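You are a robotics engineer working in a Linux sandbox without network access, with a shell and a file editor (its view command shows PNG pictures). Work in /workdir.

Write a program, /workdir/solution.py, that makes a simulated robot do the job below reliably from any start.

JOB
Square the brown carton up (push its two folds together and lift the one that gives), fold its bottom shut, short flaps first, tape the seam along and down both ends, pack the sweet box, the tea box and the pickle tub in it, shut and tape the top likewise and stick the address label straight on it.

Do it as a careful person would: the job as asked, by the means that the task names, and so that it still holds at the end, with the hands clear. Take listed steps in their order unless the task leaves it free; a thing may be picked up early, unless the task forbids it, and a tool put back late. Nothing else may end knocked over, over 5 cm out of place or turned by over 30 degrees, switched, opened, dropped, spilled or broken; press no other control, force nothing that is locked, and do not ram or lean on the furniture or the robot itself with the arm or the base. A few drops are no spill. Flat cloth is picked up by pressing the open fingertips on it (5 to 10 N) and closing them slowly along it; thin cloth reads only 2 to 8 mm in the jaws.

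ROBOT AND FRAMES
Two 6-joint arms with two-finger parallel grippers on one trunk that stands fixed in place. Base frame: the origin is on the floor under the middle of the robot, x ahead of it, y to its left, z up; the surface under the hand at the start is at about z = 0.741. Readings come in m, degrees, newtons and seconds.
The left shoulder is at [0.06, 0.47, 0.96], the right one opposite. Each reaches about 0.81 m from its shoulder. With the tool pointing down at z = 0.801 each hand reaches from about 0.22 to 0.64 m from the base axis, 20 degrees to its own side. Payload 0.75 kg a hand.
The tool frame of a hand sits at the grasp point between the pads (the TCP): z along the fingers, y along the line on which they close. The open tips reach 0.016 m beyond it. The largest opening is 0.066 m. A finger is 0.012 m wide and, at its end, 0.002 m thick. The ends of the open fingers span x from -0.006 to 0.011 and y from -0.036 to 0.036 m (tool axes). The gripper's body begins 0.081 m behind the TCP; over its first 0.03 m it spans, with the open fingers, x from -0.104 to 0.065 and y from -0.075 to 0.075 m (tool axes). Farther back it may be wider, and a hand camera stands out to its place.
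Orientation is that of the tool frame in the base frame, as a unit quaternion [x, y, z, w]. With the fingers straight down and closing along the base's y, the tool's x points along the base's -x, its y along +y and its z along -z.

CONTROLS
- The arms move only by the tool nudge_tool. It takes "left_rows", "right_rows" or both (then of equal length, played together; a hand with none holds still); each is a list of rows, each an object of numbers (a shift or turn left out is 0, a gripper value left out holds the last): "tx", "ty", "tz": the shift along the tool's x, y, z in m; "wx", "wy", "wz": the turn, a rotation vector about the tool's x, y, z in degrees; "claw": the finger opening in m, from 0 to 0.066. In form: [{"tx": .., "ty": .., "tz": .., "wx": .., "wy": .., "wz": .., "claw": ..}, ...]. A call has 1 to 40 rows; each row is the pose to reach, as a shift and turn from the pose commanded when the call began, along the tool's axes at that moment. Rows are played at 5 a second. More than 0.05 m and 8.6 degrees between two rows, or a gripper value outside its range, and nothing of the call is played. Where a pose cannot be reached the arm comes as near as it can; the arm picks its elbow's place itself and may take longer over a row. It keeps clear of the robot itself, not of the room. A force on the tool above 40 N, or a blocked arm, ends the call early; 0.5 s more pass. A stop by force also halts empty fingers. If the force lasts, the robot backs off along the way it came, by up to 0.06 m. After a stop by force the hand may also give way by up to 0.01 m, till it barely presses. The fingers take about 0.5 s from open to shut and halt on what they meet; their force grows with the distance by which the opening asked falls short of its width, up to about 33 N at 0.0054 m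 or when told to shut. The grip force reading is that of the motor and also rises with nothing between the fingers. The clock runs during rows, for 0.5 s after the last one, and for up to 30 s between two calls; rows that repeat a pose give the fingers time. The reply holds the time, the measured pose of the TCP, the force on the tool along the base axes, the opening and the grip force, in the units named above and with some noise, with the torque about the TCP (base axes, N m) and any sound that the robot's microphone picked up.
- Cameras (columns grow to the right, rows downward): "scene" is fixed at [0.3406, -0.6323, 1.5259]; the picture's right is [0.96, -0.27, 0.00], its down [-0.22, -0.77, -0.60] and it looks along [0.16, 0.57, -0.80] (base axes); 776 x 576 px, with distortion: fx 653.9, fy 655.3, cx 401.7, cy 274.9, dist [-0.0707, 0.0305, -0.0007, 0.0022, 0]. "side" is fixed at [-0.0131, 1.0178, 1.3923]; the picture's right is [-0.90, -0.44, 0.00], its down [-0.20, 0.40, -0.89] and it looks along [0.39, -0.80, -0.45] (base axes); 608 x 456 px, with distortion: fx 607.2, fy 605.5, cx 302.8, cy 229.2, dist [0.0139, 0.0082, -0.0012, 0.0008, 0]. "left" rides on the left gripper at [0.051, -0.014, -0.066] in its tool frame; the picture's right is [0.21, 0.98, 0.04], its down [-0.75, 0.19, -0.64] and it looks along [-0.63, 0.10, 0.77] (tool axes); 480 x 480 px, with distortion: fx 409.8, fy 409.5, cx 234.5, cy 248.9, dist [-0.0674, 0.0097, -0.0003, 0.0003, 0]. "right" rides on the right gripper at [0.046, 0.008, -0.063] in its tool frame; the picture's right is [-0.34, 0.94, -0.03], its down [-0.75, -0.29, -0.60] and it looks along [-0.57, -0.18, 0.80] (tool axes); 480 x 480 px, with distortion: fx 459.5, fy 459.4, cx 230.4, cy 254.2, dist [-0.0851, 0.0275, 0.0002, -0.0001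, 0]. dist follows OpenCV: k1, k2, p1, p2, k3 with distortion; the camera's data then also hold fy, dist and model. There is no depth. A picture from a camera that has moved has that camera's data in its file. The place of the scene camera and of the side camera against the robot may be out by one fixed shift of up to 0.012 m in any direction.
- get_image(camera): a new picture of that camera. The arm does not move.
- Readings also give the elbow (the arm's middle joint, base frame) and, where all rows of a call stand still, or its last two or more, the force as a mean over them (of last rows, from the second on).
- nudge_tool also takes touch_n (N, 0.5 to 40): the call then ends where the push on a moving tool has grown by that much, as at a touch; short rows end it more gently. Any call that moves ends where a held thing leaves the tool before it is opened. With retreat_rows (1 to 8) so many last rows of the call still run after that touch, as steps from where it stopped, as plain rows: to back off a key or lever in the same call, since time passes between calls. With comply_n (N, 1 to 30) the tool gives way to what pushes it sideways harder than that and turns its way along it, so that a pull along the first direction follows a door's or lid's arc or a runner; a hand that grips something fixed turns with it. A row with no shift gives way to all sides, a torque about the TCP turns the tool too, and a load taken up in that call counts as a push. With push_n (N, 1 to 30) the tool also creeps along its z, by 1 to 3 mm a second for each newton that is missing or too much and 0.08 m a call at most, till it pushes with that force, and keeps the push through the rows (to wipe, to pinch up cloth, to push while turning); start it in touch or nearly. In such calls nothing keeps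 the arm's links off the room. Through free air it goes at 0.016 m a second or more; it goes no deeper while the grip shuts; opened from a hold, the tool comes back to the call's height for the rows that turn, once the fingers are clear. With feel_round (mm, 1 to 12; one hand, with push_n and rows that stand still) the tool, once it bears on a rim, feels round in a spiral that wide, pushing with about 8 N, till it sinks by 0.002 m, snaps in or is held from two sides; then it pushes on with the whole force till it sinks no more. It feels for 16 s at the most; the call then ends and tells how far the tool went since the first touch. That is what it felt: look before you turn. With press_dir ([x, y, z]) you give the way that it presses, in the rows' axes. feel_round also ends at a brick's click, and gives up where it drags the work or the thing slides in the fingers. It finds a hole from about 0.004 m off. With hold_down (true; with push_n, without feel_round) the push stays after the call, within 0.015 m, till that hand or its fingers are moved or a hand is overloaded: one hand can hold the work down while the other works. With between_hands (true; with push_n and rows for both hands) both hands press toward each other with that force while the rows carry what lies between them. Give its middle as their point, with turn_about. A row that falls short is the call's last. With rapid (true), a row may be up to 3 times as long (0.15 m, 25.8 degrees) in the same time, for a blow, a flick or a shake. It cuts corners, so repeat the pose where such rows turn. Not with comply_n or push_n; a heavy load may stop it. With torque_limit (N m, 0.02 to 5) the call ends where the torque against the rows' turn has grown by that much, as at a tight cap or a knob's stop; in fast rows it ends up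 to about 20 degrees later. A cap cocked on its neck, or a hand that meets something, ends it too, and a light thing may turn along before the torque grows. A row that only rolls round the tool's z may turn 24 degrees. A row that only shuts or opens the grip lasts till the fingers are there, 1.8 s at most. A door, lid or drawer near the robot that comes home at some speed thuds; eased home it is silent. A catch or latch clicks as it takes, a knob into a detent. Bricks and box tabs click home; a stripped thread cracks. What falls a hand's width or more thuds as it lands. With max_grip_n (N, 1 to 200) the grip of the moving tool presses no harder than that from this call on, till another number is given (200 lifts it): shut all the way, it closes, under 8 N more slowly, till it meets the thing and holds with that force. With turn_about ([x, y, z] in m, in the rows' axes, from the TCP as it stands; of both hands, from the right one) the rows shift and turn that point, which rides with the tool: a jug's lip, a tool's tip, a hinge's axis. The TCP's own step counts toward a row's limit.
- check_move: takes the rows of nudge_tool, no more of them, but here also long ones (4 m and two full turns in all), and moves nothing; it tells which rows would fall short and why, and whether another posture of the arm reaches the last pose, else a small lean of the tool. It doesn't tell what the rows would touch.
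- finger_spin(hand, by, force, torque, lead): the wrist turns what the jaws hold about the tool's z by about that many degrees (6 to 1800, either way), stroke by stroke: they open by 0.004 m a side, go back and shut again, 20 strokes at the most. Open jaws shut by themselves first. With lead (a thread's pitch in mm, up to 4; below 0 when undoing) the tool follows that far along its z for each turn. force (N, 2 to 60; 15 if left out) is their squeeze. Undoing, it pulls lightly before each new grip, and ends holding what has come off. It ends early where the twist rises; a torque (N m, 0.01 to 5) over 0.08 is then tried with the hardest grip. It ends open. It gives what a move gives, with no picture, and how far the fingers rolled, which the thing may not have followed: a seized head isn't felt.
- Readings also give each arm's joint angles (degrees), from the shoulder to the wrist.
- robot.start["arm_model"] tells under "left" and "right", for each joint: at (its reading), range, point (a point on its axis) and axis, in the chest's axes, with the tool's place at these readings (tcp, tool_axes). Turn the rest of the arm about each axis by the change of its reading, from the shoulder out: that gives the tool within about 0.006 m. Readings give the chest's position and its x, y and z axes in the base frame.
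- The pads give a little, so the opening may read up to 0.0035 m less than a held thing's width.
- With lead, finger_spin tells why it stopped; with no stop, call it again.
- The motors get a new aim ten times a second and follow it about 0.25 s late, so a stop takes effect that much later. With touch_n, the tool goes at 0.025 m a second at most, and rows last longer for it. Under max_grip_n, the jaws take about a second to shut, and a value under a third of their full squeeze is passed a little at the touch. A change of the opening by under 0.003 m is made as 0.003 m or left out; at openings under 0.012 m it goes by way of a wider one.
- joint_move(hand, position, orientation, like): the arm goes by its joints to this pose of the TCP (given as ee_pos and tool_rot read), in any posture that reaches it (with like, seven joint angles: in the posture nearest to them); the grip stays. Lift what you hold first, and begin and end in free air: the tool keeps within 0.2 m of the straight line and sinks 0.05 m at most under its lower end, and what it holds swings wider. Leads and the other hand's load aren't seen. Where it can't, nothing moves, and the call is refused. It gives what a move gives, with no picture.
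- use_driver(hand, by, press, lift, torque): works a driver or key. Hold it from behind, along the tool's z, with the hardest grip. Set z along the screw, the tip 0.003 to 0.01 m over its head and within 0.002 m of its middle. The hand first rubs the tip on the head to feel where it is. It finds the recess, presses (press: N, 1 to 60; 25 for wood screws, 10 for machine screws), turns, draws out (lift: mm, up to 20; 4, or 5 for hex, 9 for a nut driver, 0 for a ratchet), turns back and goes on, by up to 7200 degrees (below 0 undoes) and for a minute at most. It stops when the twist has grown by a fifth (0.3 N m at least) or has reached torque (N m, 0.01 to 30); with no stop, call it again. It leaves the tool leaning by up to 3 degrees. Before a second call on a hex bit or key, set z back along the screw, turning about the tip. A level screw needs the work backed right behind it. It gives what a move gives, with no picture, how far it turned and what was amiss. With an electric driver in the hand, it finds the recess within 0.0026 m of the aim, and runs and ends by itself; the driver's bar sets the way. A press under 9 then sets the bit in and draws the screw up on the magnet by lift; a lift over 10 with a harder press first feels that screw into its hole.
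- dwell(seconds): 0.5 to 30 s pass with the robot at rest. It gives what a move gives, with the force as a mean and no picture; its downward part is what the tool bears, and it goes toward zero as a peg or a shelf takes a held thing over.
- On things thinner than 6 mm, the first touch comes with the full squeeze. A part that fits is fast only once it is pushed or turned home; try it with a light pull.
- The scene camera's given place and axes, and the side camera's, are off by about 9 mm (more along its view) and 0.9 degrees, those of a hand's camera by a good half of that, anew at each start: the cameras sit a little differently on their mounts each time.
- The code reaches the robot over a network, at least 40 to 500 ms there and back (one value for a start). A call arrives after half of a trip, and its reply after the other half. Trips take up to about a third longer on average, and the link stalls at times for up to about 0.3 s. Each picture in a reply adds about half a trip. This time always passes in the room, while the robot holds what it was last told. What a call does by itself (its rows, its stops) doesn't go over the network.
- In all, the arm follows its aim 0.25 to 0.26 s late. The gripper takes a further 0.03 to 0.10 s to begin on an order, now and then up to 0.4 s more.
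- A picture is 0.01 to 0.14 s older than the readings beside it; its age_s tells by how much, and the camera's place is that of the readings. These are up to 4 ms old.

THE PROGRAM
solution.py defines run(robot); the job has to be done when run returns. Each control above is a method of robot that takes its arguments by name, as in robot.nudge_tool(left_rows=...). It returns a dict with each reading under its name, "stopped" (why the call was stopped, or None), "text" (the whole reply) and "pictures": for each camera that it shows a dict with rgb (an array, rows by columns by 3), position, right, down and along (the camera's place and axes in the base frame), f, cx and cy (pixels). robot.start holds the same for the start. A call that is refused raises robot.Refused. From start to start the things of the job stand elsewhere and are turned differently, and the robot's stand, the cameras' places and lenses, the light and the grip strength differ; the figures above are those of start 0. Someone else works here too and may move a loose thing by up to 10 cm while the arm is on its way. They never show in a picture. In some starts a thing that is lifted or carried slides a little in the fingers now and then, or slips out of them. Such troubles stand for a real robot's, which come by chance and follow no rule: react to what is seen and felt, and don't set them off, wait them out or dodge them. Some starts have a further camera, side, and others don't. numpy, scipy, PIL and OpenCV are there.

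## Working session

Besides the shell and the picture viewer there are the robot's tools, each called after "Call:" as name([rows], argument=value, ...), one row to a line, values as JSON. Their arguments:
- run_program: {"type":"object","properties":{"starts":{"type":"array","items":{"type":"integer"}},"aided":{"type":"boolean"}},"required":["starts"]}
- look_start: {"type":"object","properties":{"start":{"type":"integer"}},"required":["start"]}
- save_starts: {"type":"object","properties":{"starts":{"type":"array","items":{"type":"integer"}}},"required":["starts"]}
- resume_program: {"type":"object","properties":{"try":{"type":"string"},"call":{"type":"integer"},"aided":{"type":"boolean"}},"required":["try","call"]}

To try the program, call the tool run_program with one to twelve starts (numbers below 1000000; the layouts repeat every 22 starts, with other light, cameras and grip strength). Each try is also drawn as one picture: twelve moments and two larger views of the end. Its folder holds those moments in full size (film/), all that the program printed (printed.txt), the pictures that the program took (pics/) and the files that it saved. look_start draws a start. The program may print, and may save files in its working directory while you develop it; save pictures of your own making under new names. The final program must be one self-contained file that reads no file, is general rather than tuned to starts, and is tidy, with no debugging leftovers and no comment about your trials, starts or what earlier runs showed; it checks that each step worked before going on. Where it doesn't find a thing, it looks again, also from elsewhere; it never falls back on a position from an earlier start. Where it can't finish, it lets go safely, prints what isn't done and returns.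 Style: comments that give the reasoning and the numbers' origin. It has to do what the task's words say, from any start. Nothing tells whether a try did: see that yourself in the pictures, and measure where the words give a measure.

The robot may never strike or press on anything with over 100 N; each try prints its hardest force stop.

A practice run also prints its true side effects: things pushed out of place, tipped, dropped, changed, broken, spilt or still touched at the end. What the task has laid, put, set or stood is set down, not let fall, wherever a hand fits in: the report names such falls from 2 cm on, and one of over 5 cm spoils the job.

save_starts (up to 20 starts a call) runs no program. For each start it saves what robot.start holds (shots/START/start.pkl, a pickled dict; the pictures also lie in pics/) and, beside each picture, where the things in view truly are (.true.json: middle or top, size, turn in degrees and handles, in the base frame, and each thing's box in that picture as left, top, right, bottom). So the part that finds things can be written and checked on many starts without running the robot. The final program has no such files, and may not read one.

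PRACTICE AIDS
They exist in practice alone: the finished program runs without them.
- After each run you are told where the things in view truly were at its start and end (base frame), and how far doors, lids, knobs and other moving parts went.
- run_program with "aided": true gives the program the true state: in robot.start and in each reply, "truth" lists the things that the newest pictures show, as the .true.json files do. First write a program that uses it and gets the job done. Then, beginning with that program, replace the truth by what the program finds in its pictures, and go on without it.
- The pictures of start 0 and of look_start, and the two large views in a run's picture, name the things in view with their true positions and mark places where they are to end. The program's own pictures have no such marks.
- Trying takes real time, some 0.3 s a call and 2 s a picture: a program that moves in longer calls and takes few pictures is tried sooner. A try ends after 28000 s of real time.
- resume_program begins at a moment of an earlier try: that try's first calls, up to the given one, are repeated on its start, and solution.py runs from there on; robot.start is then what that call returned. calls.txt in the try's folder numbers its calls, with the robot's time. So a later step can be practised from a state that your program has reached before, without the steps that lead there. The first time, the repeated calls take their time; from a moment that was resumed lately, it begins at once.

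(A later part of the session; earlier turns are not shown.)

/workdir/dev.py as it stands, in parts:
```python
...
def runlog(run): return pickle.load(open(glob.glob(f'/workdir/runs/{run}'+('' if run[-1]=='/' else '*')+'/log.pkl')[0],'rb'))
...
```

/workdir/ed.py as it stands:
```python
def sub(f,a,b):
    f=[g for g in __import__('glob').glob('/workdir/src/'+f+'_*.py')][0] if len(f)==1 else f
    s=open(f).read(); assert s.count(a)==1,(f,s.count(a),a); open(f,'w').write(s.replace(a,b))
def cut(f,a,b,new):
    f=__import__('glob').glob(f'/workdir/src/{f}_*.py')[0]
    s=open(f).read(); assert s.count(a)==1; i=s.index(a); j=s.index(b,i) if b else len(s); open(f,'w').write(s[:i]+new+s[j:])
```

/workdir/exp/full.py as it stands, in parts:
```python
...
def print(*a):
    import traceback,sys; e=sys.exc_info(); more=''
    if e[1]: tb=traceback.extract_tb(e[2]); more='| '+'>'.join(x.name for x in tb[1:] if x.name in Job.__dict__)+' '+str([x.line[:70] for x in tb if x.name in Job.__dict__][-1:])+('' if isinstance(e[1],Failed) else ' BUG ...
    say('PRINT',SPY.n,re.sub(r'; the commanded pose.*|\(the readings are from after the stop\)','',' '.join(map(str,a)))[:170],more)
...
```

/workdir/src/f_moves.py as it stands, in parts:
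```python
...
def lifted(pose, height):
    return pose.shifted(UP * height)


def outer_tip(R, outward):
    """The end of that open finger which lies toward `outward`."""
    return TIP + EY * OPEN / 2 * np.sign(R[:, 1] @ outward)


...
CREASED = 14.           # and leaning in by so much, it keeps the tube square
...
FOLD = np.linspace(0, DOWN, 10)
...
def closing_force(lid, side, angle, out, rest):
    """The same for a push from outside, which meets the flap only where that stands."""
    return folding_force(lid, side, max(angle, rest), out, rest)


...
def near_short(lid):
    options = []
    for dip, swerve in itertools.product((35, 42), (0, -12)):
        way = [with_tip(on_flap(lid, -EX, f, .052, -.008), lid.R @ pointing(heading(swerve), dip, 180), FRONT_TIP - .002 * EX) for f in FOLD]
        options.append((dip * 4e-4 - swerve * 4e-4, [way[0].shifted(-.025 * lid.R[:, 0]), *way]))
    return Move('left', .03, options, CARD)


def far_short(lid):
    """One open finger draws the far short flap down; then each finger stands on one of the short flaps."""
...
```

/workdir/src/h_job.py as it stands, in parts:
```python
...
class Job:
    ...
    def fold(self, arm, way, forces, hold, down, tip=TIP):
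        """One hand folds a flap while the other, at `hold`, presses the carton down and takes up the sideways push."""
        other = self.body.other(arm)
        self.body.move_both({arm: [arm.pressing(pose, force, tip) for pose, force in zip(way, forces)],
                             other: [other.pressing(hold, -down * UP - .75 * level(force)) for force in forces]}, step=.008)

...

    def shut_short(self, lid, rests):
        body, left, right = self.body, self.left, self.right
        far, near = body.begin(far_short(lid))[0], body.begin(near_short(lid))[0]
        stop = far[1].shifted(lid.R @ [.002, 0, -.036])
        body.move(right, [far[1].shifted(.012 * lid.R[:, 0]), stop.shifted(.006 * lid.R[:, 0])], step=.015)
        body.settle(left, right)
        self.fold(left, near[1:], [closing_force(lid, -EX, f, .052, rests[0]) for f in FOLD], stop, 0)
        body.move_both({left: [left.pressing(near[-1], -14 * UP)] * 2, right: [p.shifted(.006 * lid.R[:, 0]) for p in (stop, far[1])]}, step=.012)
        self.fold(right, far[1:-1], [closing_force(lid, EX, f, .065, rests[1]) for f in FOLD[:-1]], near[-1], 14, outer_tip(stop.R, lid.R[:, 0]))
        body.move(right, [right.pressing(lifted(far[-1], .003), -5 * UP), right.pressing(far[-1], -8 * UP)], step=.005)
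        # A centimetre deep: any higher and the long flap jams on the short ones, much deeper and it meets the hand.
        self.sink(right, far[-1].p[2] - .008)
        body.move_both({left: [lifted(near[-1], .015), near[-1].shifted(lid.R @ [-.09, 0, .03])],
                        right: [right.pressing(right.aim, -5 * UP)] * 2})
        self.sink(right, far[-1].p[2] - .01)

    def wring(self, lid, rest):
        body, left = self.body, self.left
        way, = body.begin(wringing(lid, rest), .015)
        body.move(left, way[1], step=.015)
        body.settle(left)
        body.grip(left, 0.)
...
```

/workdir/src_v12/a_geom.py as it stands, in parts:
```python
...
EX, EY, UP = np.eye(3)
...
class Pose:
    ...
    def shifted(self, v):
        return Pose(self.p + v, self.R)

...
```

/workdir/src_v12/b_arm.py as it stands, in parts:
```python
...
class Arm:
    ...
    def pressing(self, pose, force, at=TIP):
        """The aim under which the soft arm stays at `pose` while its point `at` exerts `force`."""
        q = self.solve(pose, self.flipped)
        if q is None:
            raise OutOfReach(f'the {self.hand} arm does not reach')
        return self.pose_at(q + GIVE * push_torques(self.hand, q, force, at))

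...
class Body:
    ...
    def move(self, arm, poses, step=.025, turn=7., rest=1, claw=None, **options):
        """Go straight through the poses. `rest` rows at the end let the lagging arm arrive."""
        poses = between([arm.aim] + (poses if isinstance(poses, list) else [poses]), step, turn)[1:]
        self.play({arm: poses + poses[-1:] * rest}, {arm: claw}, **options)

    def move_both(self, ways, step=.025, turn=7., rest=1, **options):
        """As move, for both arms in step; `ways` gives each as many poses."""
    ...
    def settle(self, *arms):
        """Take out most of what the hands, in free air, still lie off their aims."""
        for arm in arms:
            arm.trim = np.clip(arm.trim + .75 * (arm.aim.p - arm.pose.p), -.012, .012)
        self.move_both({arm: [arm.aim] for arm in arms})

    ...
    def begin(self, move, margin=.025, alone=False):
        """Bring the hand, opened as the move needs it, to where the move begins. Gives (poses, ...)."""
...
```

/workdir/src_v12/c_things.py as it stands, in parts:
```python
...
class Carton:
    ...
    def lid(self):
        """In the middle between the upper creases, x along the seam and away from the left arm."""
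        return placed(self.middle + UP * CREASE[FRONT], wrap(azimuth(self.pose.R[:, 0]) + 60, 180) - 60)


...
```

```bash
cd /workdir && ./py an/calls.py 076_start38/ 495 506 top; grep -n "track #49[0-9]" runs/076_start38/log.txt | cut -c1-200; ./py an/calls.py 076_start56/ 494 500 top; grep -n "track #49[0-9]" runs/076_start56/log.txt | cut -c1-200; grep "CK s14" runs/076_start51/log.txt runs/073_start25/log.txt
```

```text
495 j l0 [325,127,1039] F[-2,5,-2] w30 C[377,-108,785] y156 t90 w89 [-1,0,-45,-45]  
496 j l0 [252,9,911] F[1,-2,2] w30 C[377,-108,785] y156 t90 w89 [-1,0,-45,-45]  
497 j l0 [275,11,887] F[-2,5,2] w30 C[377,-108,785] y156 t90 w89 [-1,0,-45,-45]  
498 n r7 [470,-87,860] F[1,0,2] w66 C[377,-108,785] y156 t90 w89 [-1,0,-45,-45]  
499 n l2 [277,10,887] F[0,6,1] w30 r2 [469,-87,857] F[0,0,2] w66 C[377,-108,785] y156 t90 w89 [-1,0,-45,-45]  
500 n l24 [344,-20,827] F[-2,4,6] w30 r24 [461,-87,851] F[0,-1,-2] w66 C[376,-109,785] y155 t90 w89 [2,103,-45,-45]  
501 n l7 [344,-17,815] F[0,0,7] w30 r7 [466,-87,890] F[1,1,-2] w66 C[376,-109,785] y155 t90 w89 [2,116,-45,-45]  
502 n l20 [348,-12,811] F[2,-3,2] w30 r20 [398,-55,841] F[4,1,7] w66 C[349,-95,785] y155 t90 w89 [83,108,-45,-45]  
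503 n r5 [394,-56,825] F[2,2,6] w66 C[349,-95,785] y155 t90 w89 [105,108,-45,?]  
504 n l7 [286,12,889] F[10,-11,7] w30 r7 [369,-48,811] F[-4,4,4] w65 C[314,-76,785] y157 t90 w89 [137,47,-45,-45]  
505 n r4 [367,-50,817] F[-2,5,-1] w65 C[311,-75,785] y157 t90 w89 [132,48,-45,-45]  
506 n r4 [367,-50,823] F[-4,2,-2] w65 C[311,-75,785] y158 t90 w89 [122,48,-45,-45]  
71:track #492 v3 1s share 0.62 moved [-1,2,1] 1 corner 90 flaps [0,-3,-46,-45] | ERR [0,0,0] -0.1 true corner 89 tilt 0 flaps [0,-1,-45,-45]
494 n r7 [524,-102,864] F[1,0,2] w66 C[419,-105,790] y148 t90 w89 [-1,0,-45,-44]  
495 n l2 [347,23,890] F[3,-6,-3] w30 r2 [524,-101,860] F[-2,-2,1] w66 C[419,-105,790] y148 t90 w89 [-1,0,-45,-44]  
496 n l23 [411,-17,830] F[-2,4,5] w30 r23 [519,-97,857] F[7,5,-1] w66 C[419,-105,790] y148 t90 w89 [2,105,-45,?]  
497 n l7 [410,-15,821] F[2,-3,8] w30 r7 [525,-101,894] F[1,0,-3] w66 C[419,-105,790] y148 t90 w89 [2,116,-45,-44]  
498 n l20 [409,-11,814] F[0,0,5] w30 r20 [473,-72,844] F[5,-2,6] w66 C[375,-78,790] y148 t90 w89 [4,104,-45,-44]  
499 n r5 [472,-74,831] F[5,-3,9] w66 C[375,-78,790] y148 t90 w89 [3,105,-45,?]  
500 n l8 [351,21,903] F[8,-8,12] w30 r8 [455,-59,831] F[0,-1,16] w66 C[359,-65,790] y150 t90 w89 [3,28,-45,-44]  
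runs/076_start51/log.txt:== CK s14 #489 t=959.1
runs/073_start25/log.txt:== CK s14 #437 t=720.2
```

```bash
cd /workdir && grep -n "^def \|^[A-Z_, ]* = " src/f_moves.py | cut -c1-170
```

```text
5:CARD = ('carton',)
6:FRONT_TIP, REAR_TIP = np.array([.010, 0, .0155]), np.array([-.001, 0, .0155])     # corners of the fingers' ends
9:def lifted(pose, height):
13:def outer_tip(R, outward):
20:FLAT_MIDDLE = Pose((WIDTH / 2, 0, -BOARD))
23:def sliding(flat, spot):
28:def lies_at(flat, spot):
33:def dragging(flat, spot, hand):
43:def stopping(flat):
47:        R = pointing(rot(UP, swerve) @ along, dip, roll)
53:GIVING = ((2, 16), (8, 16), (16, 15), (26, 10), (38, 6), (50, 4), (60, 4))       # the corner, and the push on the fold there
56:def popping(flat):
67:GIVEN = 9.              # from this corner on, the carton has given
68:OPENED = 18.            # the corner to which it then springs back as a rule
69:SQUARISH = 58.          # from this corner on, a short flap goes in between the long ones
70:CREASED = 14.           # and leaning in by so much, it keeps the tube square
71:OVERBENT = 168.         # aimed at this corner, the soft arms bend the tube to about 135 degrees; it springs back to 75
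74:def bent(spot, corner):
80:def holding_tube(spot, roll, slant):
86:def marching(tube, spot, corner):
92:def raising(tube, spot, first=OPENED):
108:def rearing(tube, spot):
121:def pushing_wall(tube, dip, roll, gap=0.):
126:def bending(spot, corner=OPENED):
134:def carrying(carton, goal, hand, walls, lift):
149:DOWN = 90.                  # a shut flap's angle
150:FOLD = np.linspace(0, DOWN, 10)
151:SPRING = 42.                # degrees by which a crease springs back
154:def is_short(side):
158:def on_flap(lid, side, angle, out, along=0.):
164:def folding_force(lid, side, angle, out, rest=0.):
171:def closing_force(lid, side, angle, out, rest):
176:def creasing(lid):
185:def near_short(lid):
193:def far_short(lid):
197:        R = lid.R @ pointing(heading(90 + swerve), dip)
205:def wrung(rest):
210:def wringing(lid, rest):
220:def long_fold(rest):
226:def far_long(lid, rest):
235:def near_long(lid, rest):
246:SPLAY = np.arange(20, -81, -10.)
249:def splayed(spot):
255:def splaying(lid, hand):
259:        R = lid.R @ pointing(rot(UP, swerve * SIDE[hand]) @ -side, dip, roll)
265:def pressing_lid(lid, hand, x, y, opening, dips):
277:ROLLER, ROLLER_RADIUS = np.array([.140, -.049, .029]), .012
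278:GUN_HOLD = Pose((-.036, -.017, .020), pointing(EX, 42))
279:HANDLE = .022                       # its width in the jaws
280:WALL, ROOF = END + ROLLER_RADIUS, BOARD / 2 + ROLLER_RADIUS     # the roller's middle when it runs on an end wall, and on the lid
281:HOVER = .075, ROOF + .016           # where it is held over the seam for the left hand's camera
282:TAIL = .048                         # the leaflet shows the tape about 5 cm down the ends
285:def taking_gun(pose):
290:def shifting_gun(pose, goal):
300:def rolling(lid, x, z, slope):
302:    R = axes_zx(-lid.R[:, 1], lid.R @ [cosd(slope), 0, -sind(slope)])
308:def taping(lid, gun):
317:def steadying(lid):
323:def axle_way(start, goal):
332:def tumbling(start, goal):
338:def turning(start, goal, hand):
359:GENTLE = 10.                            # N: holds the goods, and light cartons bear it
360:TAKING_DIPS = (75, 62, 50, 40)          # the flatter the hand, the farther it reaches
361:LEANS = (0, 10, -10, 18, -18)
364:def good_hold(good, dip):
369:def alike(good, pose):
374:def taking(good, pose, hand, dip, leans=(0,)):
383:def packing(lid, good, place, dips=(78, 72, 66)):
397:PINCH = .016            # how far the fingers reach over the label's free end
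398:LABEL_SIDE = .03        # the leaflet shows it beside the seam, lengthwise
401:def label_axes(pitch, swerve, roll):
406:def laying_label(lid, swerve, roll):
414:def taking_label(label, lid, can):
```

```bash
cd /workdir && sed -n 149,322p src/f_moves.py; ./py an/calls.py 076_start51/ 497 507 top; ./py an/calls.py 073_start25/ 447 454 top
```

```text
DOWN = 90.                  # a shut flap's angle
FOLD = np.linspace(0, DOWN, 10)
SPRING = 42.                # degrees by which a crease springs back


def is_short(side):
    return abs(side[0]) > .5


def on_flap(lid, side, angle, out, along=0.):
    """The point on the flap's outer face that lies `out` from its crease."""
    crease = side * (LENGTH + BOARD) / 2 - UP * BOARD + EY * along if is_short(side) else side * (WIDTH + BOARD) / 2 + EX * along
    return lid @ (crease + out * (cosd(angle) * UP - sind(angle) * side) + BOARD / 2 * (cosd(angle) * side + sind(angle) * UP))


def folding_force(lid, side, angle, out, rest=0.):
    """What bends the flap so far. A short crease gives at 0.3 to 0.4 N m: after 10 degrees when new, later once it has been bent."""
    torque = (.3 + .1 * abs(angle) / 90) * (1 if is_short(side) else LENGTH / WIDTH)
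    share = np.clip((angle - rest) / (SPRING + 10 if abs(rest) > 15 else 10), -1, 1)
    return -torque * share / out * lid.R @ (cosd(angle) * side + sind(angle) * UP)


def closing_force(lid, side, angle, out, rest):
    """The same for a push from outside, which meets the flap only where that stands."""
    return folding_force(lid, side, max(angle, rest), out, rest)


def creasing(lid):
    """The left hand folds the near short flap of the tube that the right hand holds. Its two fingers square the tube."""
    options = []
    for dip, roll in itertools.product((32, 40), (0, 180)):
        way = [with_tip(on_flap(lid, -EX, f, np.interp(f, [0, 90], [.062, .052]), .01), pointing(lid.R[:, 0], dip, roll)) for f in FOLD]
        options.append((dip * 3e-4, [way[0].shifted(-.045 * lid.R[:, 0]), *way]))
    return Move('left', OPEN, options, CARD)


def near_short(lid):
    options = []
    for dip, swerve in itertools.product((35, 42), (0, -12)):
        way = [with_tip(on_flap(lid, -EX, f, .052, -.008), lid.R @ pointing(heading(swerve), dip, 180), FRONT_TIP - .002 * EX) for f in FOLD]
        options.append((dip * 4e-4 - swerve * 4e-4, [way[0].shifted(-.025 * lid.R[:, 0]), *way]))
    return Move('left', .03, options, CARD)


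def far_short(lid):
    """One open finger draws the far short flap down; then each finger stands on one of the short flaps."""
    options = []
    for dip, swerve in itertools.product((76, 70, 64), (0, 10, -10)):
        R = lid.R @ pointing(heading(90 + swerve), dip)
        way = [with_tip(on_flap(lid, EX, f, np.interp(f, [0, 90], [.062, .069]), -.016 + (76 - dip) * .001), R, outer_tip(R, lid.R[:, 0]))
               for f in FOLD[:-1]]
        span = with_tip(lid @ [0, -.016 + (76 - dip) * .0005, -BOARD / 2], R)
        options.append(((76 - dip) * 8e-4 + abs(swerve) * 4e-4, [way[0].shifted(lid.R @ [.02, 0, .04]), *way, span]))
    return Move('right', OPEN, options, CARD)


def wrung(rest):
    """The angle to which a flap that stood at `rest` springs back when it has been wrung."""
    return np.interp(rest, [-45, 0, 35], [5, 20, 35])


def wringing(lid, rest):
    """The left jaws take the far long flap by its end and turn it inward. A push on the upright flap would slide the carton away."""
    crease, options = EY * (WIDTH + BOARD) / 2, []
    for dip, roll in itertools.product((25, 32, 18), (180, 0)):
        upright = with_tip(crease + [-.065, 0, .035], pointing(EX, dip, roll))
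        way = [lid @ upright.turned(EX, f, crease) for f in (*np.linspace(rest, 57, 8), wrung(rest) + 8)]
        options.append((abs(dip - 25) * 4e-4 - roll * 2e-5, [way[0].back(.06), *way, way[-1].back(.06)]))
    return Move('left', .036, options, CARD)


def long_fold(rest):
    """Angles and distances from the crease at which to push a long flap. While it leans outward, only its edge can be reached."""
    angles = np.linspace(rest, 90, 12)
    return list(zip(angles, np.interp(angles, [-25, 0, 40, 90], [.07, .06, .06, .054])))


def far_long(lid, rest):
    options = []
    for dip, swerve in itertools.product((58, 52), (0, -10)):
        way = [with_tip(on_flap(lid, EY, f, out, -.075), lid.R @ pointing(heading(swerve - 20 * cosd(f)), dip - 12 * cosd(f), 180), FRONT_TIP)
               for f, out in long_fold(rest)]
        options.append(((58 - dip) * 1e-3 - swerve * 6e-4, [way[0].shifted(.022 * lid.R[:, 1]), *way]))
    return Move('left', 0., options, CARD)


def near_long(lid, rest):
    """The hand swerves as the flap goes down, so that its rail passes that of the left hand."""
    options = []
    for along, dip, swerve in itertools.product((-.035, -.015), (55, 49, 60), (26, 14)):
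        way = [with_tip(on_flap(lid, -EY, f, max(out, .06), along) - lid.R[:, 1] * np.interp(f, [-45, 0], [.006, 0]),
                        lid.R @ pointing(heading(90 + np.interp(f, [-20, 70], [0, swerve])), np.interp(f, [-45, 0, 90], [35, dip - 8, dip])))
               for f, out in long_fold(rest)]
        options.append((along * .2 + abs(dip - 55) * 2e-4 - swerve * 3e-4, [way[0].shifted(-.022 * lid.R[:, 1]), *way]))
    return Move('right', 0., options, CARD)


SPLAY = np.arange(20, -81, -10.)


def splayed(spot):
    carton = standing(spot, upper=TOP)
    carton.flaps.update({(FRONT, TOP): -45., (BACK, TOP): -45.})
    return carton


def splaying(lid, hand):
    """Shut fingers hook a long flap outward."""
    side, options = EY * SIDE[hand], []
    for swerve, dip, roll in itertools.product((0, 20, 40, -20), (68, 58), (0, 180)):
        R = lid.R @ pointing(rot(UP, swerve * SIDE[hand]) @ -side, dip, roll)
        way = [with_tip(on_flap(lid, side, f, .058) - .006 * lid.R @ (cosd(f) * side + sind(f) * UP), R) for f in SPLAY]
        options.append((abs(swerve) * 1e-4 + roll * 1e-5 - dip * 5e-4, [lifted(way[0], .05), *way]))
    return Move(hand, 0., options, CARD)


def pressing_lid(lid, hand, x, y, opening, dips):
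    """Both fingertips on the shut lid, from the hand's own side."""
    presses = [(abs(swerve) * 1e-4 + roll * 2e-5 + k * .003,
                with_tip(lid @ [x, y, BOARD / 2], lid.R @ pointing(heading(SIDE[hand] * (swerve - 90)), dip, roll)))
               for swerve in (0, 20, 40, -20) for roll in (0, 180) for k, dip in enumerate(dips)]
    return Move(hand, opening, [(cost, [lifted(press, .035), press]) for cost, press in presses], CARD)


# ------------------------------------------------------------------------ taping

# In the gun's axes: the middle of its roller, and the hand's hold. The hand slants so far along the
# handle that this rests against it before the gun's half kilogram has turned it by 2 degrees between the pads.
ROLLER, ROLLER_RADIUS = np.array([.140, -.049, .029]), .012
GUN_HOLD = Pose((-.036, -.017, .020), pointing(EX, 42))
HANDLE = .022                       # its width in the jaws
WALL, ROOF = END + ROLLER_RADIUS, BOARD / 2 + ROLLER_RADIUS     # the roller's middle when it runs on an end wall, and on the lid
HOVER = .075, ROOF + .016           # where it is held over the seam for the left hand's camera
TAIL = .048                         # the leaflet shows the tape about 5 cm down the ends


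def taking_gun(pose):
    hold = pose @ GUN_HOLD
    return Move('right', .04, [(0, [lifted(hold.back(.07), .05), hold.back(.04), hold, lifted(hold.back(.03), .04)])], ['tape gun'], ['table'], least=.002)


def shifting_gun(pose, goal):
    """The hand takes the handle from above and slides the gun over the table."""
    options = []
    for dip, roll, x, askew in itertools.product((80, 70, 95, 110, 50), (180, 0), (-.085, -.06), (0, 20, -20)):
        way = [pose.toward(goal, t) @ Pose((x, -.017, .031), pointing(heading(askew * (t == 0)), dip, roll)) for t in (0, .5, 1)]
        if dip > 60 or not roll:
            options.append((abs(dip - 80) * 2e-4 + x * .1 + abs(askew) * 5e-4, [lifted(way[0], .06), *way, lifted(way[-1], .05)]))
    return Move('right', .048, options, ['tape gun'], ['table'])


def rolling(lid, x, z, slope):
    """The hand's pose with the roller at (x, z) over the seam. At slope 0 the gun points along the seam, at 90 down."""
    R = axes_zx(-lid.R[:, 1], lid.R @ [cosd(slope), 0, -sind(slope)])
    # The tape sticks only within 15 mm of the seam. Till it has run on the lid for a while, the gun hangs so in the jaws
    # that the roller is 9 mm too far left; and under the push on the far wall, the soft wrist swings it 6 mm farther.
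    return Pose(lid @ [x, np.interp(x, [-.07, .03, END, WALL], [-.002, -.009, -.009, -.015]), z] - R @ ROLLER, R) @ GUN_HOLD


def taping(lid, gun):
    """`far` and `near` are the gun's slopes low on the end walls. On the near one, the blade cuts from about 30 degrees on."""
    options = [((108 - far) * 4e-4 + near * 1.5e-3, [rolling(lid, *at) for at in (
        (WALL + .016, HOVER[1] + .005, 84), (WALL + .02, -TAIL - .006, far), (WALL, -TAIL, far), (WALL, 0, far), (WALL, ROOF + .012, 90), (END, ROOF, 85), (.04, ROOF, 85),
        (-.078, ROOF, 60), (-END, ROOF, 38), (-WALL, 0, near - 5), (-WALL, -.038, near), (-WALL, -.038, 55), (-WALL - .03, -.035, 55))], far, near)
        for far in (108, 100, 94) for near in (19, 22, 25)]
    return Move('right', .022, options, CARD, load=gun.boxes(GUN_HOLD.inv()))


def steadying(lid):
    return pressing_lid(lid, 'left', 0, .055, .05, (52, 45))


# ------------------------------------------------------------------------ turning over

497 g scene C[347,-142,797] y156 t90 w89 [-1,1,-43,-45]  
498 j r0 [459,-133,945] F[-5,-4,-1] w66 C[347,-142,797] y156 t90 w89 [-1,1,-43,-45]  
499 n l4 [309,57,1033] F[4,-8,2] w30 C[347,-142,797] y156 t90 w89 [-1,1,-43,-45]  
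500 j l0 [285,54,1067] F[1,0,-3] w30 C[347,-142,797] y156 t90 w89 [-1,1,-43,-45]  
501 j l0 [241,0,948] F[2,-4,-2] w30 C[347,-142,797] y156 t90 w89 [-1,1,-43,-45]  
502 j l0 [256,-30,898] F[-1,7,0] w30 C[347,-142,797] y156 t90 w89 [-1,1,-43,-45]  
503 n r7 [449,-128,870] F[1,0,2] w66 C[347,-142,797] y156 t90 w89 [-1,1,-43,-45]  
504 n l2 [256,-31,899] F[0,5,1] w30 r2 [448,-128,867] F[0,-2,0] w66 C[347,-142,797] y156 t90 w89 [-1,1,-43,-45]  
505 n l24 [328,-62,838] F[-1,0,5] w30 r24 [443,-125,864] F[3,3,-1] w66 C[347,-142,797] y156 t90 w89 [1,104,-43,-45]  
506 n l7 [326,-57,827] F[0,1,8] w30 r7 [447,-129,902] F[0,1,-4] w66 C[347,-142,797] y156 t90 w89 [1,116,-43,-45]  
507 n l20 [326,-57,827] F[0,3,8] w30 r20 [382,-101,851] F[3,-1,5] w66 C[346,-143,797] y156 t90 w89 [87,116,-43,-45]  
447 n l4 [317,90,1030] F[4,-8,2] w30 C[372,-111,799] y156 t90 w89 [-1,0,-45,-45]  
448 j l0 [289,169,1074] F[2,-6,3] w30 C[372,-111,799] y156 t90 w89 [-1,0,-45,-45]  
449 j l0 [216,100,1069] F[0,-6,1] w30 C[372,-111,799] y156 t90 w89 [-1,0,-45,-45]  
450 j l0 [275,7,900] F[-1,6,2] w30 C[372,-111,799] y156 t90 w89 [-1,0,-45,-45]  
451 n r7 [472,-86,872] F[-1,0,3] w66 C[372,-111,799] y156 t90 w89 [-1,0,-45,-45]  
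452 n l2 [275,6,900] F[-1,6,1] w30 r2 [471,-87,871] F[2,1,1] w66 C[372,-111,799] y156 t90 w89 [-1,0,-45,-45]  
453 n l24 [347,-21,840] F[-1,3,6] w30 r24 [464,-85,866] F[4,3,-2] w66 C[372,-111,799] y156 t90 w89 [2,103,-45,-45]  
454 n l7 [346,-18,829] F[1,-1,7] w30 r7 [467,-87,901] F[0,0,-4] w66 C[372,-111,799] y156 t90 w89 [1,116,-45,-45]  
```

```bash
cd /workdir && grep "CK s6" runs/076_start56/log.txt runs/076_start38/log.txt; n=$(grep "CK s6 " runs/076_start56/log.txt | sed 's/.*#\([0-9]*\).*/\1/'); ./py an/calls.py 076_start56/ $((n+8)) $((n+24)) | grep " n "
```

```text
runs/076_start56/log.txt:== CK s6 #244 t=401.9
runs/076_start38/log.txt:== CK s6 #227 t=346.1
254 n l4 [354,47,1097] F[-5,5,-3] w30 C[403,-142,864] y-34 t90 w87 [52,0,0,-4]  
256 n r7 [514,-143,936] F[7,4,1] w66 C[403,-142,864] y-34 t90 w87 [52,0,0,-4]  
257 n l2 [339,-17,967] F[0,-1,3] w30 r2 [513,-144,937] F[-2,-2,-2] w66 C[403,-142,864] y-34 t90 w87 [52,0,0,-4]  
258 n l23 [405,-58,909] F[-2,2,4] w30 r23 [509,-139,937] F[6,4,0] w66 C[405,-143,864] y-33 t90 w87 [100,0,0,-4]  
259 n l8 [404,-55,895] F[1,-3,10] w30 r8 [513,-143,974] F[0,0,-4] w66 C[405,-143,864] y-33 t90 w87 [116,0,0,-4]  
260 n l21 [404,-54,893] F[0,2,11] w30 r21 [453,-106,921] F[5,0,4] w66 C[401,-145,865] y-35 t90 w89 [117,86,0,-4]  
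261 n r5 [446,-102,904] F[2,0,5] w66 C[402,-145,865] y-35 t90 w90 [117,100,0,-4]  
262 n l8 [331,-10,946] F[2,-7,-1] w30 r8 [445,-103,901] F[1,-2,9] w66 C[401,-145,864] y-35 t90 w90 [97,102,0,-4]  
263 n l4 [331,-10,947] F[0,0,0] w66 C[401,-145,864] y-35 t90 w90 [97,102,0,-4]  
```

```bash
cd /workdir && sed -n 1,94p src/b_arm.py; cat > /tmp/q.py <<'E'
from dev import *
for run,ns in(('076_start38/',(502,504,505,506,507,508)),('076_start56/',(498,500,501,502)),('076_start51/',(507,509,510,511,512))):
    L={e['n']:e for e in runlog(run)}
    for n in ns: r=L[n]['reply']; print(run,n,r.get('left_joint angles'),[ {k:round(v,4) for k,v in x.items()} for x in L[n]['kw'].get('left_rows',[])[:1]])
E
./py /tmp/q.py
```

```text
# ======================================================================== moving

SAG = np.radians([0, .16, .13, 1., .15, 0])       # how far the soft joints yield, per N m
GIVE = np.radians([.67, .3, .23, .8, .26, 1.])    # the same under a push, which the motors do not offset
ROW_KEYS = ('tx', 'ty', 'tz', 'wx', 'wy', 'wz')


class Arm:
    """One arm's state. Poses are true ones: the readings, corrected by `errors`."""

    def __init__(self, hand):
        self.hand = hand
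        # Joint offsets (6, rad), shift and tilt of the arm's foot (3 + 3), and of its camera (3 + 3).
        self.errors = np.zeros(18)
        self.drag = np.zeros(6)         # -1..1: which way each joint's friction last held it back
        self.trim = np.zeros(3)         # added to the aim where the hand came to rest beside it
        self.idle = True                # it may be moved out of the other arm's way
        self.carry(False)

    def carry(self, holding, load=(), weight=(0., TIP)):
        """Note what the hand holds: its boxes, and its weight (N) with the point where that acts, in tool axes."""
        self.holding, self.load, self.weight = holding, load, weight
        self.grasp = self.width if holding else 0.

    def foot(self):
        base = shoulder(self.hand)
        return Pose(base + self.errors[6:9], from_vec(self.errors[9:12])) @ Pose(-base)

    def pose_at(self, q):
        return self.foot() @ chain(self.hand, q + self.errors[:6])[0]

    def solve(self, pose, flip):
        q = inverse(self.hand, self.foot().inv() @ pose, flip)
        return None if q is None else q - self.errors[:6]

    def read(self, reply):
        self.q = np.radians(np.delete(reply[self.hand + '_joint angles'], 2))
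        self.reading = Pose(reply[self.hand + '_ee_pos'], chain(self.hand, self.q)[0].R)
        self.force = np.array(reply.get(self.hand + '_mean force', reply[self.hand + '_ft_force']))
        self.width = reply[self.hand + '_width']

    @property
    def pose(self):
        # The position is read more finely than the joint angles are.
        return self.pose_at(self.q).shifted(self.reading.p - chain(self.hand, self.q)[0].p)

    def order_for(self, q, ease=1.):
        """The pose to order so that the joints, which sag and stick, come to rest at q."""
        self.drag = ease * np.clip(self.drag + np.degrees(q - self.aim_q) / .4, -1, 1)
        self.aim_q = q
        torque = gravity_torques(self.hand, q)
        friction = np.radians([.2, .12 + .064 * abs(torque[1]), .36, .16, .14, .24])
        lift = GIVE * push_torques(self.hand, q, self.weight[0] * UP, self.weight[1])
        return chain(self.hand, q - SAG * torque + lift + self.drag * friction)[0]

    @property
    def flipped(self):
        return self.aim_q[4] + self.errors[4] < 0

    def pressing(self, pose, force, at=TIP):
        """The aim under which the soft arm stays at `pose` while its point `at` exerts `force`."""
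        q = self.solve(pose, self.flipped)
        if q is None:
            raise OutOfReach(f'the {self.hand} arm does not reach')
        return self.pose_at(q + GIVE * push_torques(self.hand, q, force, at))

    def take_stock(self):
        """After a stop the robot orders the pose that it measures, and sags from there."""
        self.aim, self.aim_q, self.drag, self.trim = self.pose, self.q, np.zeros(6), np.zeros(3)
        self.order = self.order_for(self.q)

    def follow(self, poses, flip):
        """Joint angles along the poses in one posture, or None where it does not reach them smoothly."""
        path = []
        for pose in poses:
            q = self.solve(pose, flip)
            # A straight wrist or elbow is avoided: there a small step needs a large turn of the joints.
            if q is None or (q < JOINT_LOW + .05).any() or (q > JOINT_HIGH - .05).any() or abs(q[4]) < .12 or q[2] < .5:
                return None
            if path and np.abs(q - path[-1]).max() > .9:
                return None
            path.append(q)

    def clearance(self, q, opening, solids, finger_solids=None, load=None):
        """The least gap between the arm and the solids. The fingers may be given solids of their own."""
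        tool, joints, _ = chain(self.hand, q + self.errors[:6])
        tool = self.foot() @ tool
        links = link_points(joints)
        gaps = solids.distance(np.concatenate([links, tool @ BODY_POINTS]))
        gaps[:len(links)] -= LINK_RADIUS
        near = finger_points(round(opening, 3))
076_start38/ 502 [72.6, 38.1, 0.0, 97.9, 94.6, -40.4, -60.1] [{'tx': -0.0012, 'ty': 0.001, 'tz': 0.0007, 'wx': -0.0941, 'wy': -0.0736, 'wz': -0.1163}]
076_start38/ 504 [81.0, 23.5, 0.0, 109.9, 95.3, -48.1, -55.6] [{'tx': -0.0323, 'ty': -0.0074, 'tz': -0.0163, 'wx': 1.4229, 'wy': -2.3282, 'wz': -1.2248}]
076_start38/ 505 [81.2, 23.5, 0.0, 110.1, 95.5, -48.1, -55.5] []
076_start38/ 506 [81.2, 23.5, 0.0, 110.1, 95.6, -48.1, -55.5] []
076_start38/ 507 [81.2, 23.4, 0.0, 110.2, 95.7, -48.2, -55.7] [{'tx': 0.0, 'ty': -0.0, 'tz': 0.0, 'wx': -0.0, 'wy': -0.0, 'wz': 0.0, 'claw': 0.066}]
076_start38/ 508 [81.2, 23.4, 0.0, 110.2, 95.7, -48.2, -55.7] []
076_start56/ 498 [62.8, 37.9, 0.0, 96.9, -96.4, 26.1, 116.1] [{'tx': -0.0019, 'ty': 0.0014, 'tz': 0.0003, 'wx': -0.1044, 'wy': -0.1669, 'wz': -0.1417}]
076_start56/ 500 [69.1, 19.8, 0.0, 113.3, -101.5, 32.8, 124.6] [{'tx': -0.0279, 'ty': -0.0032, 'tz': -0.0129, 'wx': 0.6886, 'wy': -2.3492, 'wz': -0.6034}]
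076_start56/ 501 [69.1, 19.8, 0.0, 113.4, -101.4, 32.8, 124.4] [{'tx': -0.0, 'ty': 0.0, 'tz': 0.0, 'wx': -0.0, 'wy': -0.0, 'wz': 0.0, 'claw': 0.066}]
076_start56/ 502 [69.1, 19.8, 0.0, 113.4, -101.4, 32.8, 124.4] []
076_start51/ 507 [76.0, 40.3, 0.0, 88.9, 104.4, -40.8, -70.6] [{'tx': -0.0018, 'ty': 0.0016, 'tz': 0.0011, 'wx': -0.1506, 'wy': -0.0938, 'wz': -0.1654}]
076_start51/ 509 [85.8, 28.1, 0.0, 101.7, 105.1, -47.5, -64.9] [{'tx': -0.0342, 'ty': -0.0078, 'tz': -0.0194, 'wx': 1.6234, 'wy': -2.4854, 'wz': -1.2521}]
076_start51/ 510 [85.8, 28.1, 0.0, 101.7, 105.1, -47.5, -64.9] []
076_start51/ 511 [85.8, 28.1, 0.0, 101.7, 105.1, -47.5, -64.9] []
076_start51/ 512 [85.8, 28.1, 0.0, 101.7, 105.3, -47.5, -64.9] [{'tx': 0.0, 'ty': 0.0, 'tz': -0.0, 'wx': 0.0, 'wy': 0.0, 'wz': 0.0, 'claw': 0.066}]
```

```bash
cd /workdir && cat > /tmp/e.py <<'E'
from ed import sub, cut
cut('h',"    def shut_short(self, lid, rests):","        body.move(right, [right.pressing(lifted(far[-1], .003)",'''    def shut_short(self, lid, rests):
        body, left, right = self.body, self.left, self.right
        far, near = body.begin(far_short(lid))[0], body.begin(near_short(lid))[0]
        pushes = [closing_force(lid, -EX, f, .052, rests[0]) for f in FOLD]
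        pulls = [closing_force(lid, EX, f, .065, rests[1]) for f in FOLD[:-1]]
        tip, beyond = outer_tip(far[1].R, lid.R[:, 0]), .006 * lid.R[:, 0]
        if rests[0] < CREASED:
            # Two new creases are bent against each other; one alone would slide the carton along on its taped bottom.
            body.move(right, [far[1].shifted(2 * beyond), far[1].shifted(beyond)], step=.015)
            body.settle(left, right)
            body.move_both({left: [left.pressing(pose, push) for pose, push in zip(near[1:-1], pushes)],
                            right: [right.pressing(pose, pull, tip) for pose, pull in zip(far[1:-1], pulls)]}, step=.008)
            body.move(left, left.pressing(near[-1], -14 * UP), step=.008)
        else:
            stop = far[1].shifted(lid.R @ [.002, 0, -.036])
            body.move(right, [far[1].shifted(2 * beyond), stop.shifted(beyond)], step=.015)
            body.settle(left, right)
            self.fold(left, near[1:], pushes, stop, 0)
            body.move_both({left: [left.pressing(near[-1], -14 * UP)] * 2, right: [stop.shifted(beyond), far[1].shifted(beyond)]}, step=.012)
            self.fold(right, far[1:-1], pulls, near[-1], 14, tip)
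''')
E
./py /tmp/e.py; grep -n "def shut_short" -A32 src/h_job.py | tail -12; cat src/g_plan.py; cat an/planwhy.py
```

```text
427-        # A centimetre deep: any higher and the long flap jams on the short ones, much deeper and it meets the hand.
428-        self.sink(right, far[-1].p[2] - .008)
429-        body.move_both({left: [lifted(near[-1], .015), near[-1].shifted(lid.R @ [-.09, 0, .03])],
430-                        right: [right.pressing(right.aim, -5 * UP)] * 2})
431-        self.sink(right, far[-1].p[2] - .01)
432-
433-    def wring(self, lid, rest):
434-        body, left = self.body, self.left
435-        way, = body.begin(wringing(lid, rest), .015)
436-        body.move(left, way[1], step=.015)
437-        body.settle(left)
438-        body.grip(left, 0.)


# ======================================================================== where to work

class Plan:
    """The spots on the table at which the stages of the job are within reach and have room.

    The goods do not count as obstacles: those that are in the way are put aside.
    """

    def __init__(self, bench):
        self.bench, self.body = bench, bench.body
        self.loose = [*CARD, *(good.name for good in bench.goods)]
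        self.swept = []             # boxes that the hands and the carton will pass through
        self.offset = np.zeros(3)   # of the grid of spots, in its steps

    def spots(self, x, y, yaw, spans=(.12, .2, 30)):
        """Spots round the given one, the nearest first; a turn of 7.5 degrees counts as 2 cm."""
        steps = np.array([.02, .02, 7.5])
        grid = itertools.product(*(range(-n, n + 1) for n in np.round(spans / steps).astype(int)))
        return [placed((x + dx, y + dy, self.bench.height), yaw + turn) for dx, dy, turn in (sorted(grid, key=norm) + self.offset) * steps]

    def stands_free(self, boxes, overhang, gap):
        points = np.concatenate([box.skin(.04) for box in boxes])
        return ((self.bench.table.inv() @ points)[:, 0].min() > -overhang
                and self.body.solids(without=['table', *self.loose]).distance(points).min() > gap)

    def check_way(self, shapes):
        if not all(self.stands_free(shape.boxes(), np.inf, .008) for shape in shapes[::-1]):
            raise NoRoom('something is in the way of the carton')

    def trial(self, cartons, moves, overhang, gap):
        """What is swept if the carton takes these shapes and the hands make these moves; None where they cannot."""
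        swept = [box for carton in cartons for box in carton.boxes()]
        if not self.stands_free(swept, overhang, gap):
            return None
        self.body.things['carton'] = swept
        try:
            paths = [(move, self.body.choose(move, self.loose[1:], alone=True, enough=.006)[0]) for move in moves]
        except Failed:
            return None
        return lambda: swept + [box for move, path in paths for q in path for box in
                                arm_boxes(move.hand, q, move.opening) + [b.moved(chain(move.hand, q)[0]) for b in move.load]]

    def find(self, what, spots, cartons, moves, overhang, gap=.012):
        """Among the first spots that will do, the one from which the carton may stray farthest."""
        def forgives(spot, play):
            slips = [placed((x * play, y * play, 0), 0) @ spot @ placed((0, 0, 0), 300 * x * y * play) for x in (1, -1) for y in (1, -1)]
            return not play or all(self.trial(cartons(spot), moves(slip), overhang, gap + play) for slip in slips)

        best, plays = None, [0, .005, .01, .014]
        for spot in itertools.islice(filter(lambda spot: self.trial(cartons(spot), moves(spot), overhang, gap), spots), 30):
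            while plays and forgives(spot, plays[0]):
                best, plays = spot, plays[1:]
            if not plays:
                break
        if best is None:
            raise Failed(f'there is no room on the table to {what}')
        self.count = 4 - len(plays)
        self.swept += self.trial(cartons(best), moves(best), overhang, gap)()
        return best

    def shutting(self, lid, rest):
        yield far_short(lid)
        yield steadying(lid)
        yield taping(lid, self.bench.gun)
        yield from (near_short(lid), wringing(lid, rest), far_long(lid, wrung(rest)), near_long(lid, rest))

    def squaring(self, spot):
        yield creasing(bent(spot, 90).lid)
        yield from (raising(None, spot), bending(spot), carrying(bent(spot, 90), standing(self.bottom), 'right', (FRONT, BACK), .014))

    def opening(self, spot, lifting):
        flat = self.bench.carton
        lying = flat.at(spot @ FLAT_MIDDLE.inv())
        self.check_way(marching(lying, self.bend, OPENED))
        yield from (popping(lying), stopping(lying), lifting(flat.at(lying.pose, OPENED), self.bend))
        yield from (dragging(flat, spot, hand) for hand in SIDE if not lies_at(flat, spot))

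    def filling(self, spot):
        carton = standing(spot, upper=TOP)
        self.check_way(tumbling(standing(self.bottom), carton))
        yield from (packing(carton.lid, good, place) for good, place in zip(self.bench.goods, (1, -1, 0)))
        yield from (splaying(carton.lid, hand) for hand in SIDE)
        yield from (turning(standing(self.bottom), carton, hand) for hand in SIDE)

    def finishing(self, spot):
        carton = standing(spot, upper=TOP)
        self.check_way([standing(self.fill.toward(spot, t), upper=TOP) for t in (.25, .5, .75)])
        yield carrying(standing(self.fill, upper=TOP), carton, 'left', (LEFT,), 0)
        yield from self.shutting(carton.lid, -45)
        carton.flaps = dict.fromkeys(carton.flaps, 90.)
        self.body.things['carton'] = carton.boxes()
        yield taking_label(self.bench.label, carton.lid, lambda move: self.body.can(move, self.loose[1:]))

    def make(self):
        """A spot that suits one stage may leave no room for a later one. Then the next attempt starts from other spots."""
        flat, self.swept = self.bench.carton, []
        try:
            self.find_spots()
        finally:
            self.bench.enter_carton(flat)
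            self.offset = self.body.chance.uniform(-1.5, 1.5, 3)
        self.keep_out = Solids([b for b in self.swept if b.pose.p[2] - np.abs(b.pose.R[2]) @ b.half < self.bench.height + .07])

    def find_spots(self):
        """The searches start where both arms reach best, with the seam pointing at the left shoulder."""
        bench, flat = self.bench, self.bench.carton
        x = max(.4, (bench.table @ [0, -bench.table.p[1], 0])[0] + .14)
        self.bottom = self.find('shut the bottom', self.spots(x, -.06, -25), lambda s: [standing(s)], lambda s: self.shutting(standing(s).lid, 0), .02)
        self.bend = self.find('square the carton', self.spots(x, -.06, -65), lambda s: [bent(s, c) for c in (33, 90, 135)], self.squaring, .02)
        for lifting in (raising, rearing):
            with suppress(Failed if lifting is raising else ()):
                self.flat = self.find('open the carton', [flat.pose @ FLAT_MIDDLE] + self.spots(x + .04, -.16, -72),
                                      lambda s: [flat.at(pose) for pose in sliding(flat, s)[2:]], lambda s: self.opening(s, lifting), .07, .002)
                break
        self.fill = self.find('fill the carton', self.spots(x - .02, -.02, -10), lambda s: [splayed(s)], self.filling, .035, .008)
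        self.top = self.find('shut the top', self.spots(x, -.04, -25), lambda s: [standing(s, upper=TOP)], self.finishing, .02)

    def at_hand(self, good, pose):
        """Whether a good that lies so is out of the way, and the left hand can take it while the carton stands to be filled."""
        if self.keep_out.distance(skin_of(good.boxes(pose))).min() < (.012 if pose is good.pose else .02):
            return False
        self.body.things['carton'] = splayed(self.fill.shifted(.01 * EY)).boxes()
        handy = all(self.body.can(taking(good, pose, 'left', dip)) for dip in (78, 66))
        self.bench.enter_carton(self.bench.carton)
        return handy
"""./py an/planwhy.py RUN/|layout : plan with counts; why for the failing search"""
from dev import *
import dev,re
from an.bench import bench
a=sys.argv[1]
if a.endswith('/'):
    txt=open('/workdir/runs/'+a+'log.txt').read(); m=re.search(r'CK s2 #(\d+)',txt) or re.search(r'EXC (\d+)',txt); job=ck(a,int(m[1]))[2]; b,B=job.body,job.bench; B.enter_carton(B.carton)
else: b,B=bench(int(a))
P=Plan(B); _find=Plan.find; LAST=[]
def find(self,what,spots,cartons,moves,overhang=-.012,gap=.012):
    t0=time.time(); LAST[:]=[what,spots,cartons,moves,overhang,gap]; s=_find(self,what,spots,cartons,moves,overhang,gap); print(what,I([*s.p[:2]*1e3,azimuth(s.R[:,0])]),getattr(self,'count',''),f'{time.time()-t0:.0f}s'); return s
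Plan.find=find
print('table',I([*B.table.p[:2]*1e3,azimuth(B.table.R[:,0])]))
try: P.make()
except Failed as e:
    print(e); what,spots,cartons,moves,overhang,gap=LAST; res=[]; blocked=0
    for s in spots:
        sw=[x for c in cartons(s) for x in c.boxes()]
        if not P.stands_free(sw,overhang,gap): continue
        b.things['carton']=sw
        try:
            for k,m in enumerate(moves(s)):
                if not b.can(m,P.loose[1:]): res.append((k,s,m,sw)); break
        except NoRoom: blocked+=1
    print('way blocked',blocked)
    print(np.bincount([r[0] for r in res]))
    for k,s,m,sw in sorted(res,key=lambda r:-r[0])[:int(sys.argv[2]) if len(sys.argv)>2 else 8]:
        b.things['carton']=sw; print(k,I([*s.p[:2]*1e3,azimuth(s.R[:,0])]),end=' '); why(b,m,True,P.loose[1:])
```

```bash
cd /workdir && head -20 runs/076_start30/log.txt | cut -c1-200; sed -i "s/re.search(r'EXC (\\\\d+)',txt)/re.search(r'CK s1 #(\\\\d+)',txt)/" an/planwhy.py; grep -n "CK s" an/planwhy.py | cut -c1-200; ls runs/076_start30/ck | sort -n | tail -30 | tr '\n' ' '; cat an/top2.py
```

```text
== CK s0 #0 t=0.0
-- finding the things
gauge [0,5,1] 0.6
survey #64 tea box True ERR [4,-3] -0
== CK s1 #64 t=97.5
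-- planning where to work
PRINT 82 Trouble with planning where to work: there is no room on the table to fill the carton | prepare ['self.plan.make()']
track #91 v3 1s share 0.86 moved [0,0,-1] -0 corner 2 flaps [] | ERR [0,0,0] -0.0 true corner 2 tilt 0 flaps []
PRINT 91 Trouble with planning where to work: there is no room on the table to open the carton | prepare ['self.plan.make()']
track #100 v3 1s share 0.88 moved [0,0,0] 0 corner 2 flaps [] | ERR [0,0,0] -0.0 true corner 2 tilt 0 flaps []
PRINT 100 Trouble with planning where to work: there is no room on the table to open the carton | prepare ['self.plan.make()']
track #109 v3 1s share 0.85 moved [0,0,0] 0 corner 2 flaps [] | ERR [0,0,0] 0.0 true corner 2 tilt 0 flaps []
PRINT 109 Trouble with planning where to work: there is no room on the table to open the carton | prepare ['self.plan.make()']
EXC gave up
real 396
7:    txt=open('/workdir/runs/'+a+'log.txt').read(); m=re.search(r'CK s2 #(\d+)',txt) or re.search(r'CK s1 #(\d+)',txt); job=ck(a,int(m[1]))[2]; b,B=job.body,job.bench; B.enter_carton(B.carton)
71.pkl 72.pkl 73.pkl 74.pkl 75.pkl 76.pkl 77.pkl 78.pkl 79.pkl 80.pkl 83.pkl 84.pkl 85.pkl 86.pkl 88.pkl 89.pkl 92.pkl 93.pkl 94.pkl 95.pkl 97.pkl 98.pkl 101.pkl 102.pkl 103.pkl 104.pkl 106.pkl 107.pkl 110.pkl 111.pkl from dev import *
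from an.bench import bench
ims=[]
for k in map(int,sys.argv[1:]):
    b,B=bench(k); Z=B.height
    Y,X=np.meshgrid(np.arange(.55,-.75,-.004),np.arange(.85,.13,-.004)); P=np.stack([X,Y,X*0+Z+.03],-1).reshape(-1,3)
    im=np.full((len(P),3),255,np.uint8); t=B.table.inv()@P; im[(t[:,0]>0)&(t[:,1]<0)]=(235,220,190)
    try:
        pl=unp(f'/tmp/plan{k}.pkl'); im[np.concatenate([pl['keep_out'].distance(p) for p in np.array_split(P,40)])<.012]=(200,200,255)
        c=splayed(pl['fill']); im[Solids(c.boxes()).distance(P)<.003]=(0,0,255)
        c=standing(pl['bottom']); im[Solids(c.boxes()).distance(P)<.002]=(0,150,255)
    except FileNotFoundError: pass
    for n,col in(('counter',(180,180,180)),('leaflet',(90,90,90)),('tape gun',(255,0,0)),('address label',(0,0,0)),('sweet box',(255,100,180)),('tea box',(0,170,0)),('pickle tub',(220,200,0))):
        im[Solids(b.things[n]).distance(P)<0]=col
    d=Solids(b.things['carton']).distance(P-[0,0,.026]); im[(d>.003)&(d<.008)]=(140,80,0)
    im=im.reshape(*X.shape,3).copy()
    for r in(.3,.58): cv2.circle(im,(int((.55-.47)/.004),int((.85-.06)/.004)),int(r/.004),(0,160,160),1)
    cv2.putText(im,str(k),(5,20),0,.7,(255,0,0),2); im[-1]=0; im[:,-1]=0; ims.append(im)
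mont(ims,3,480)
```

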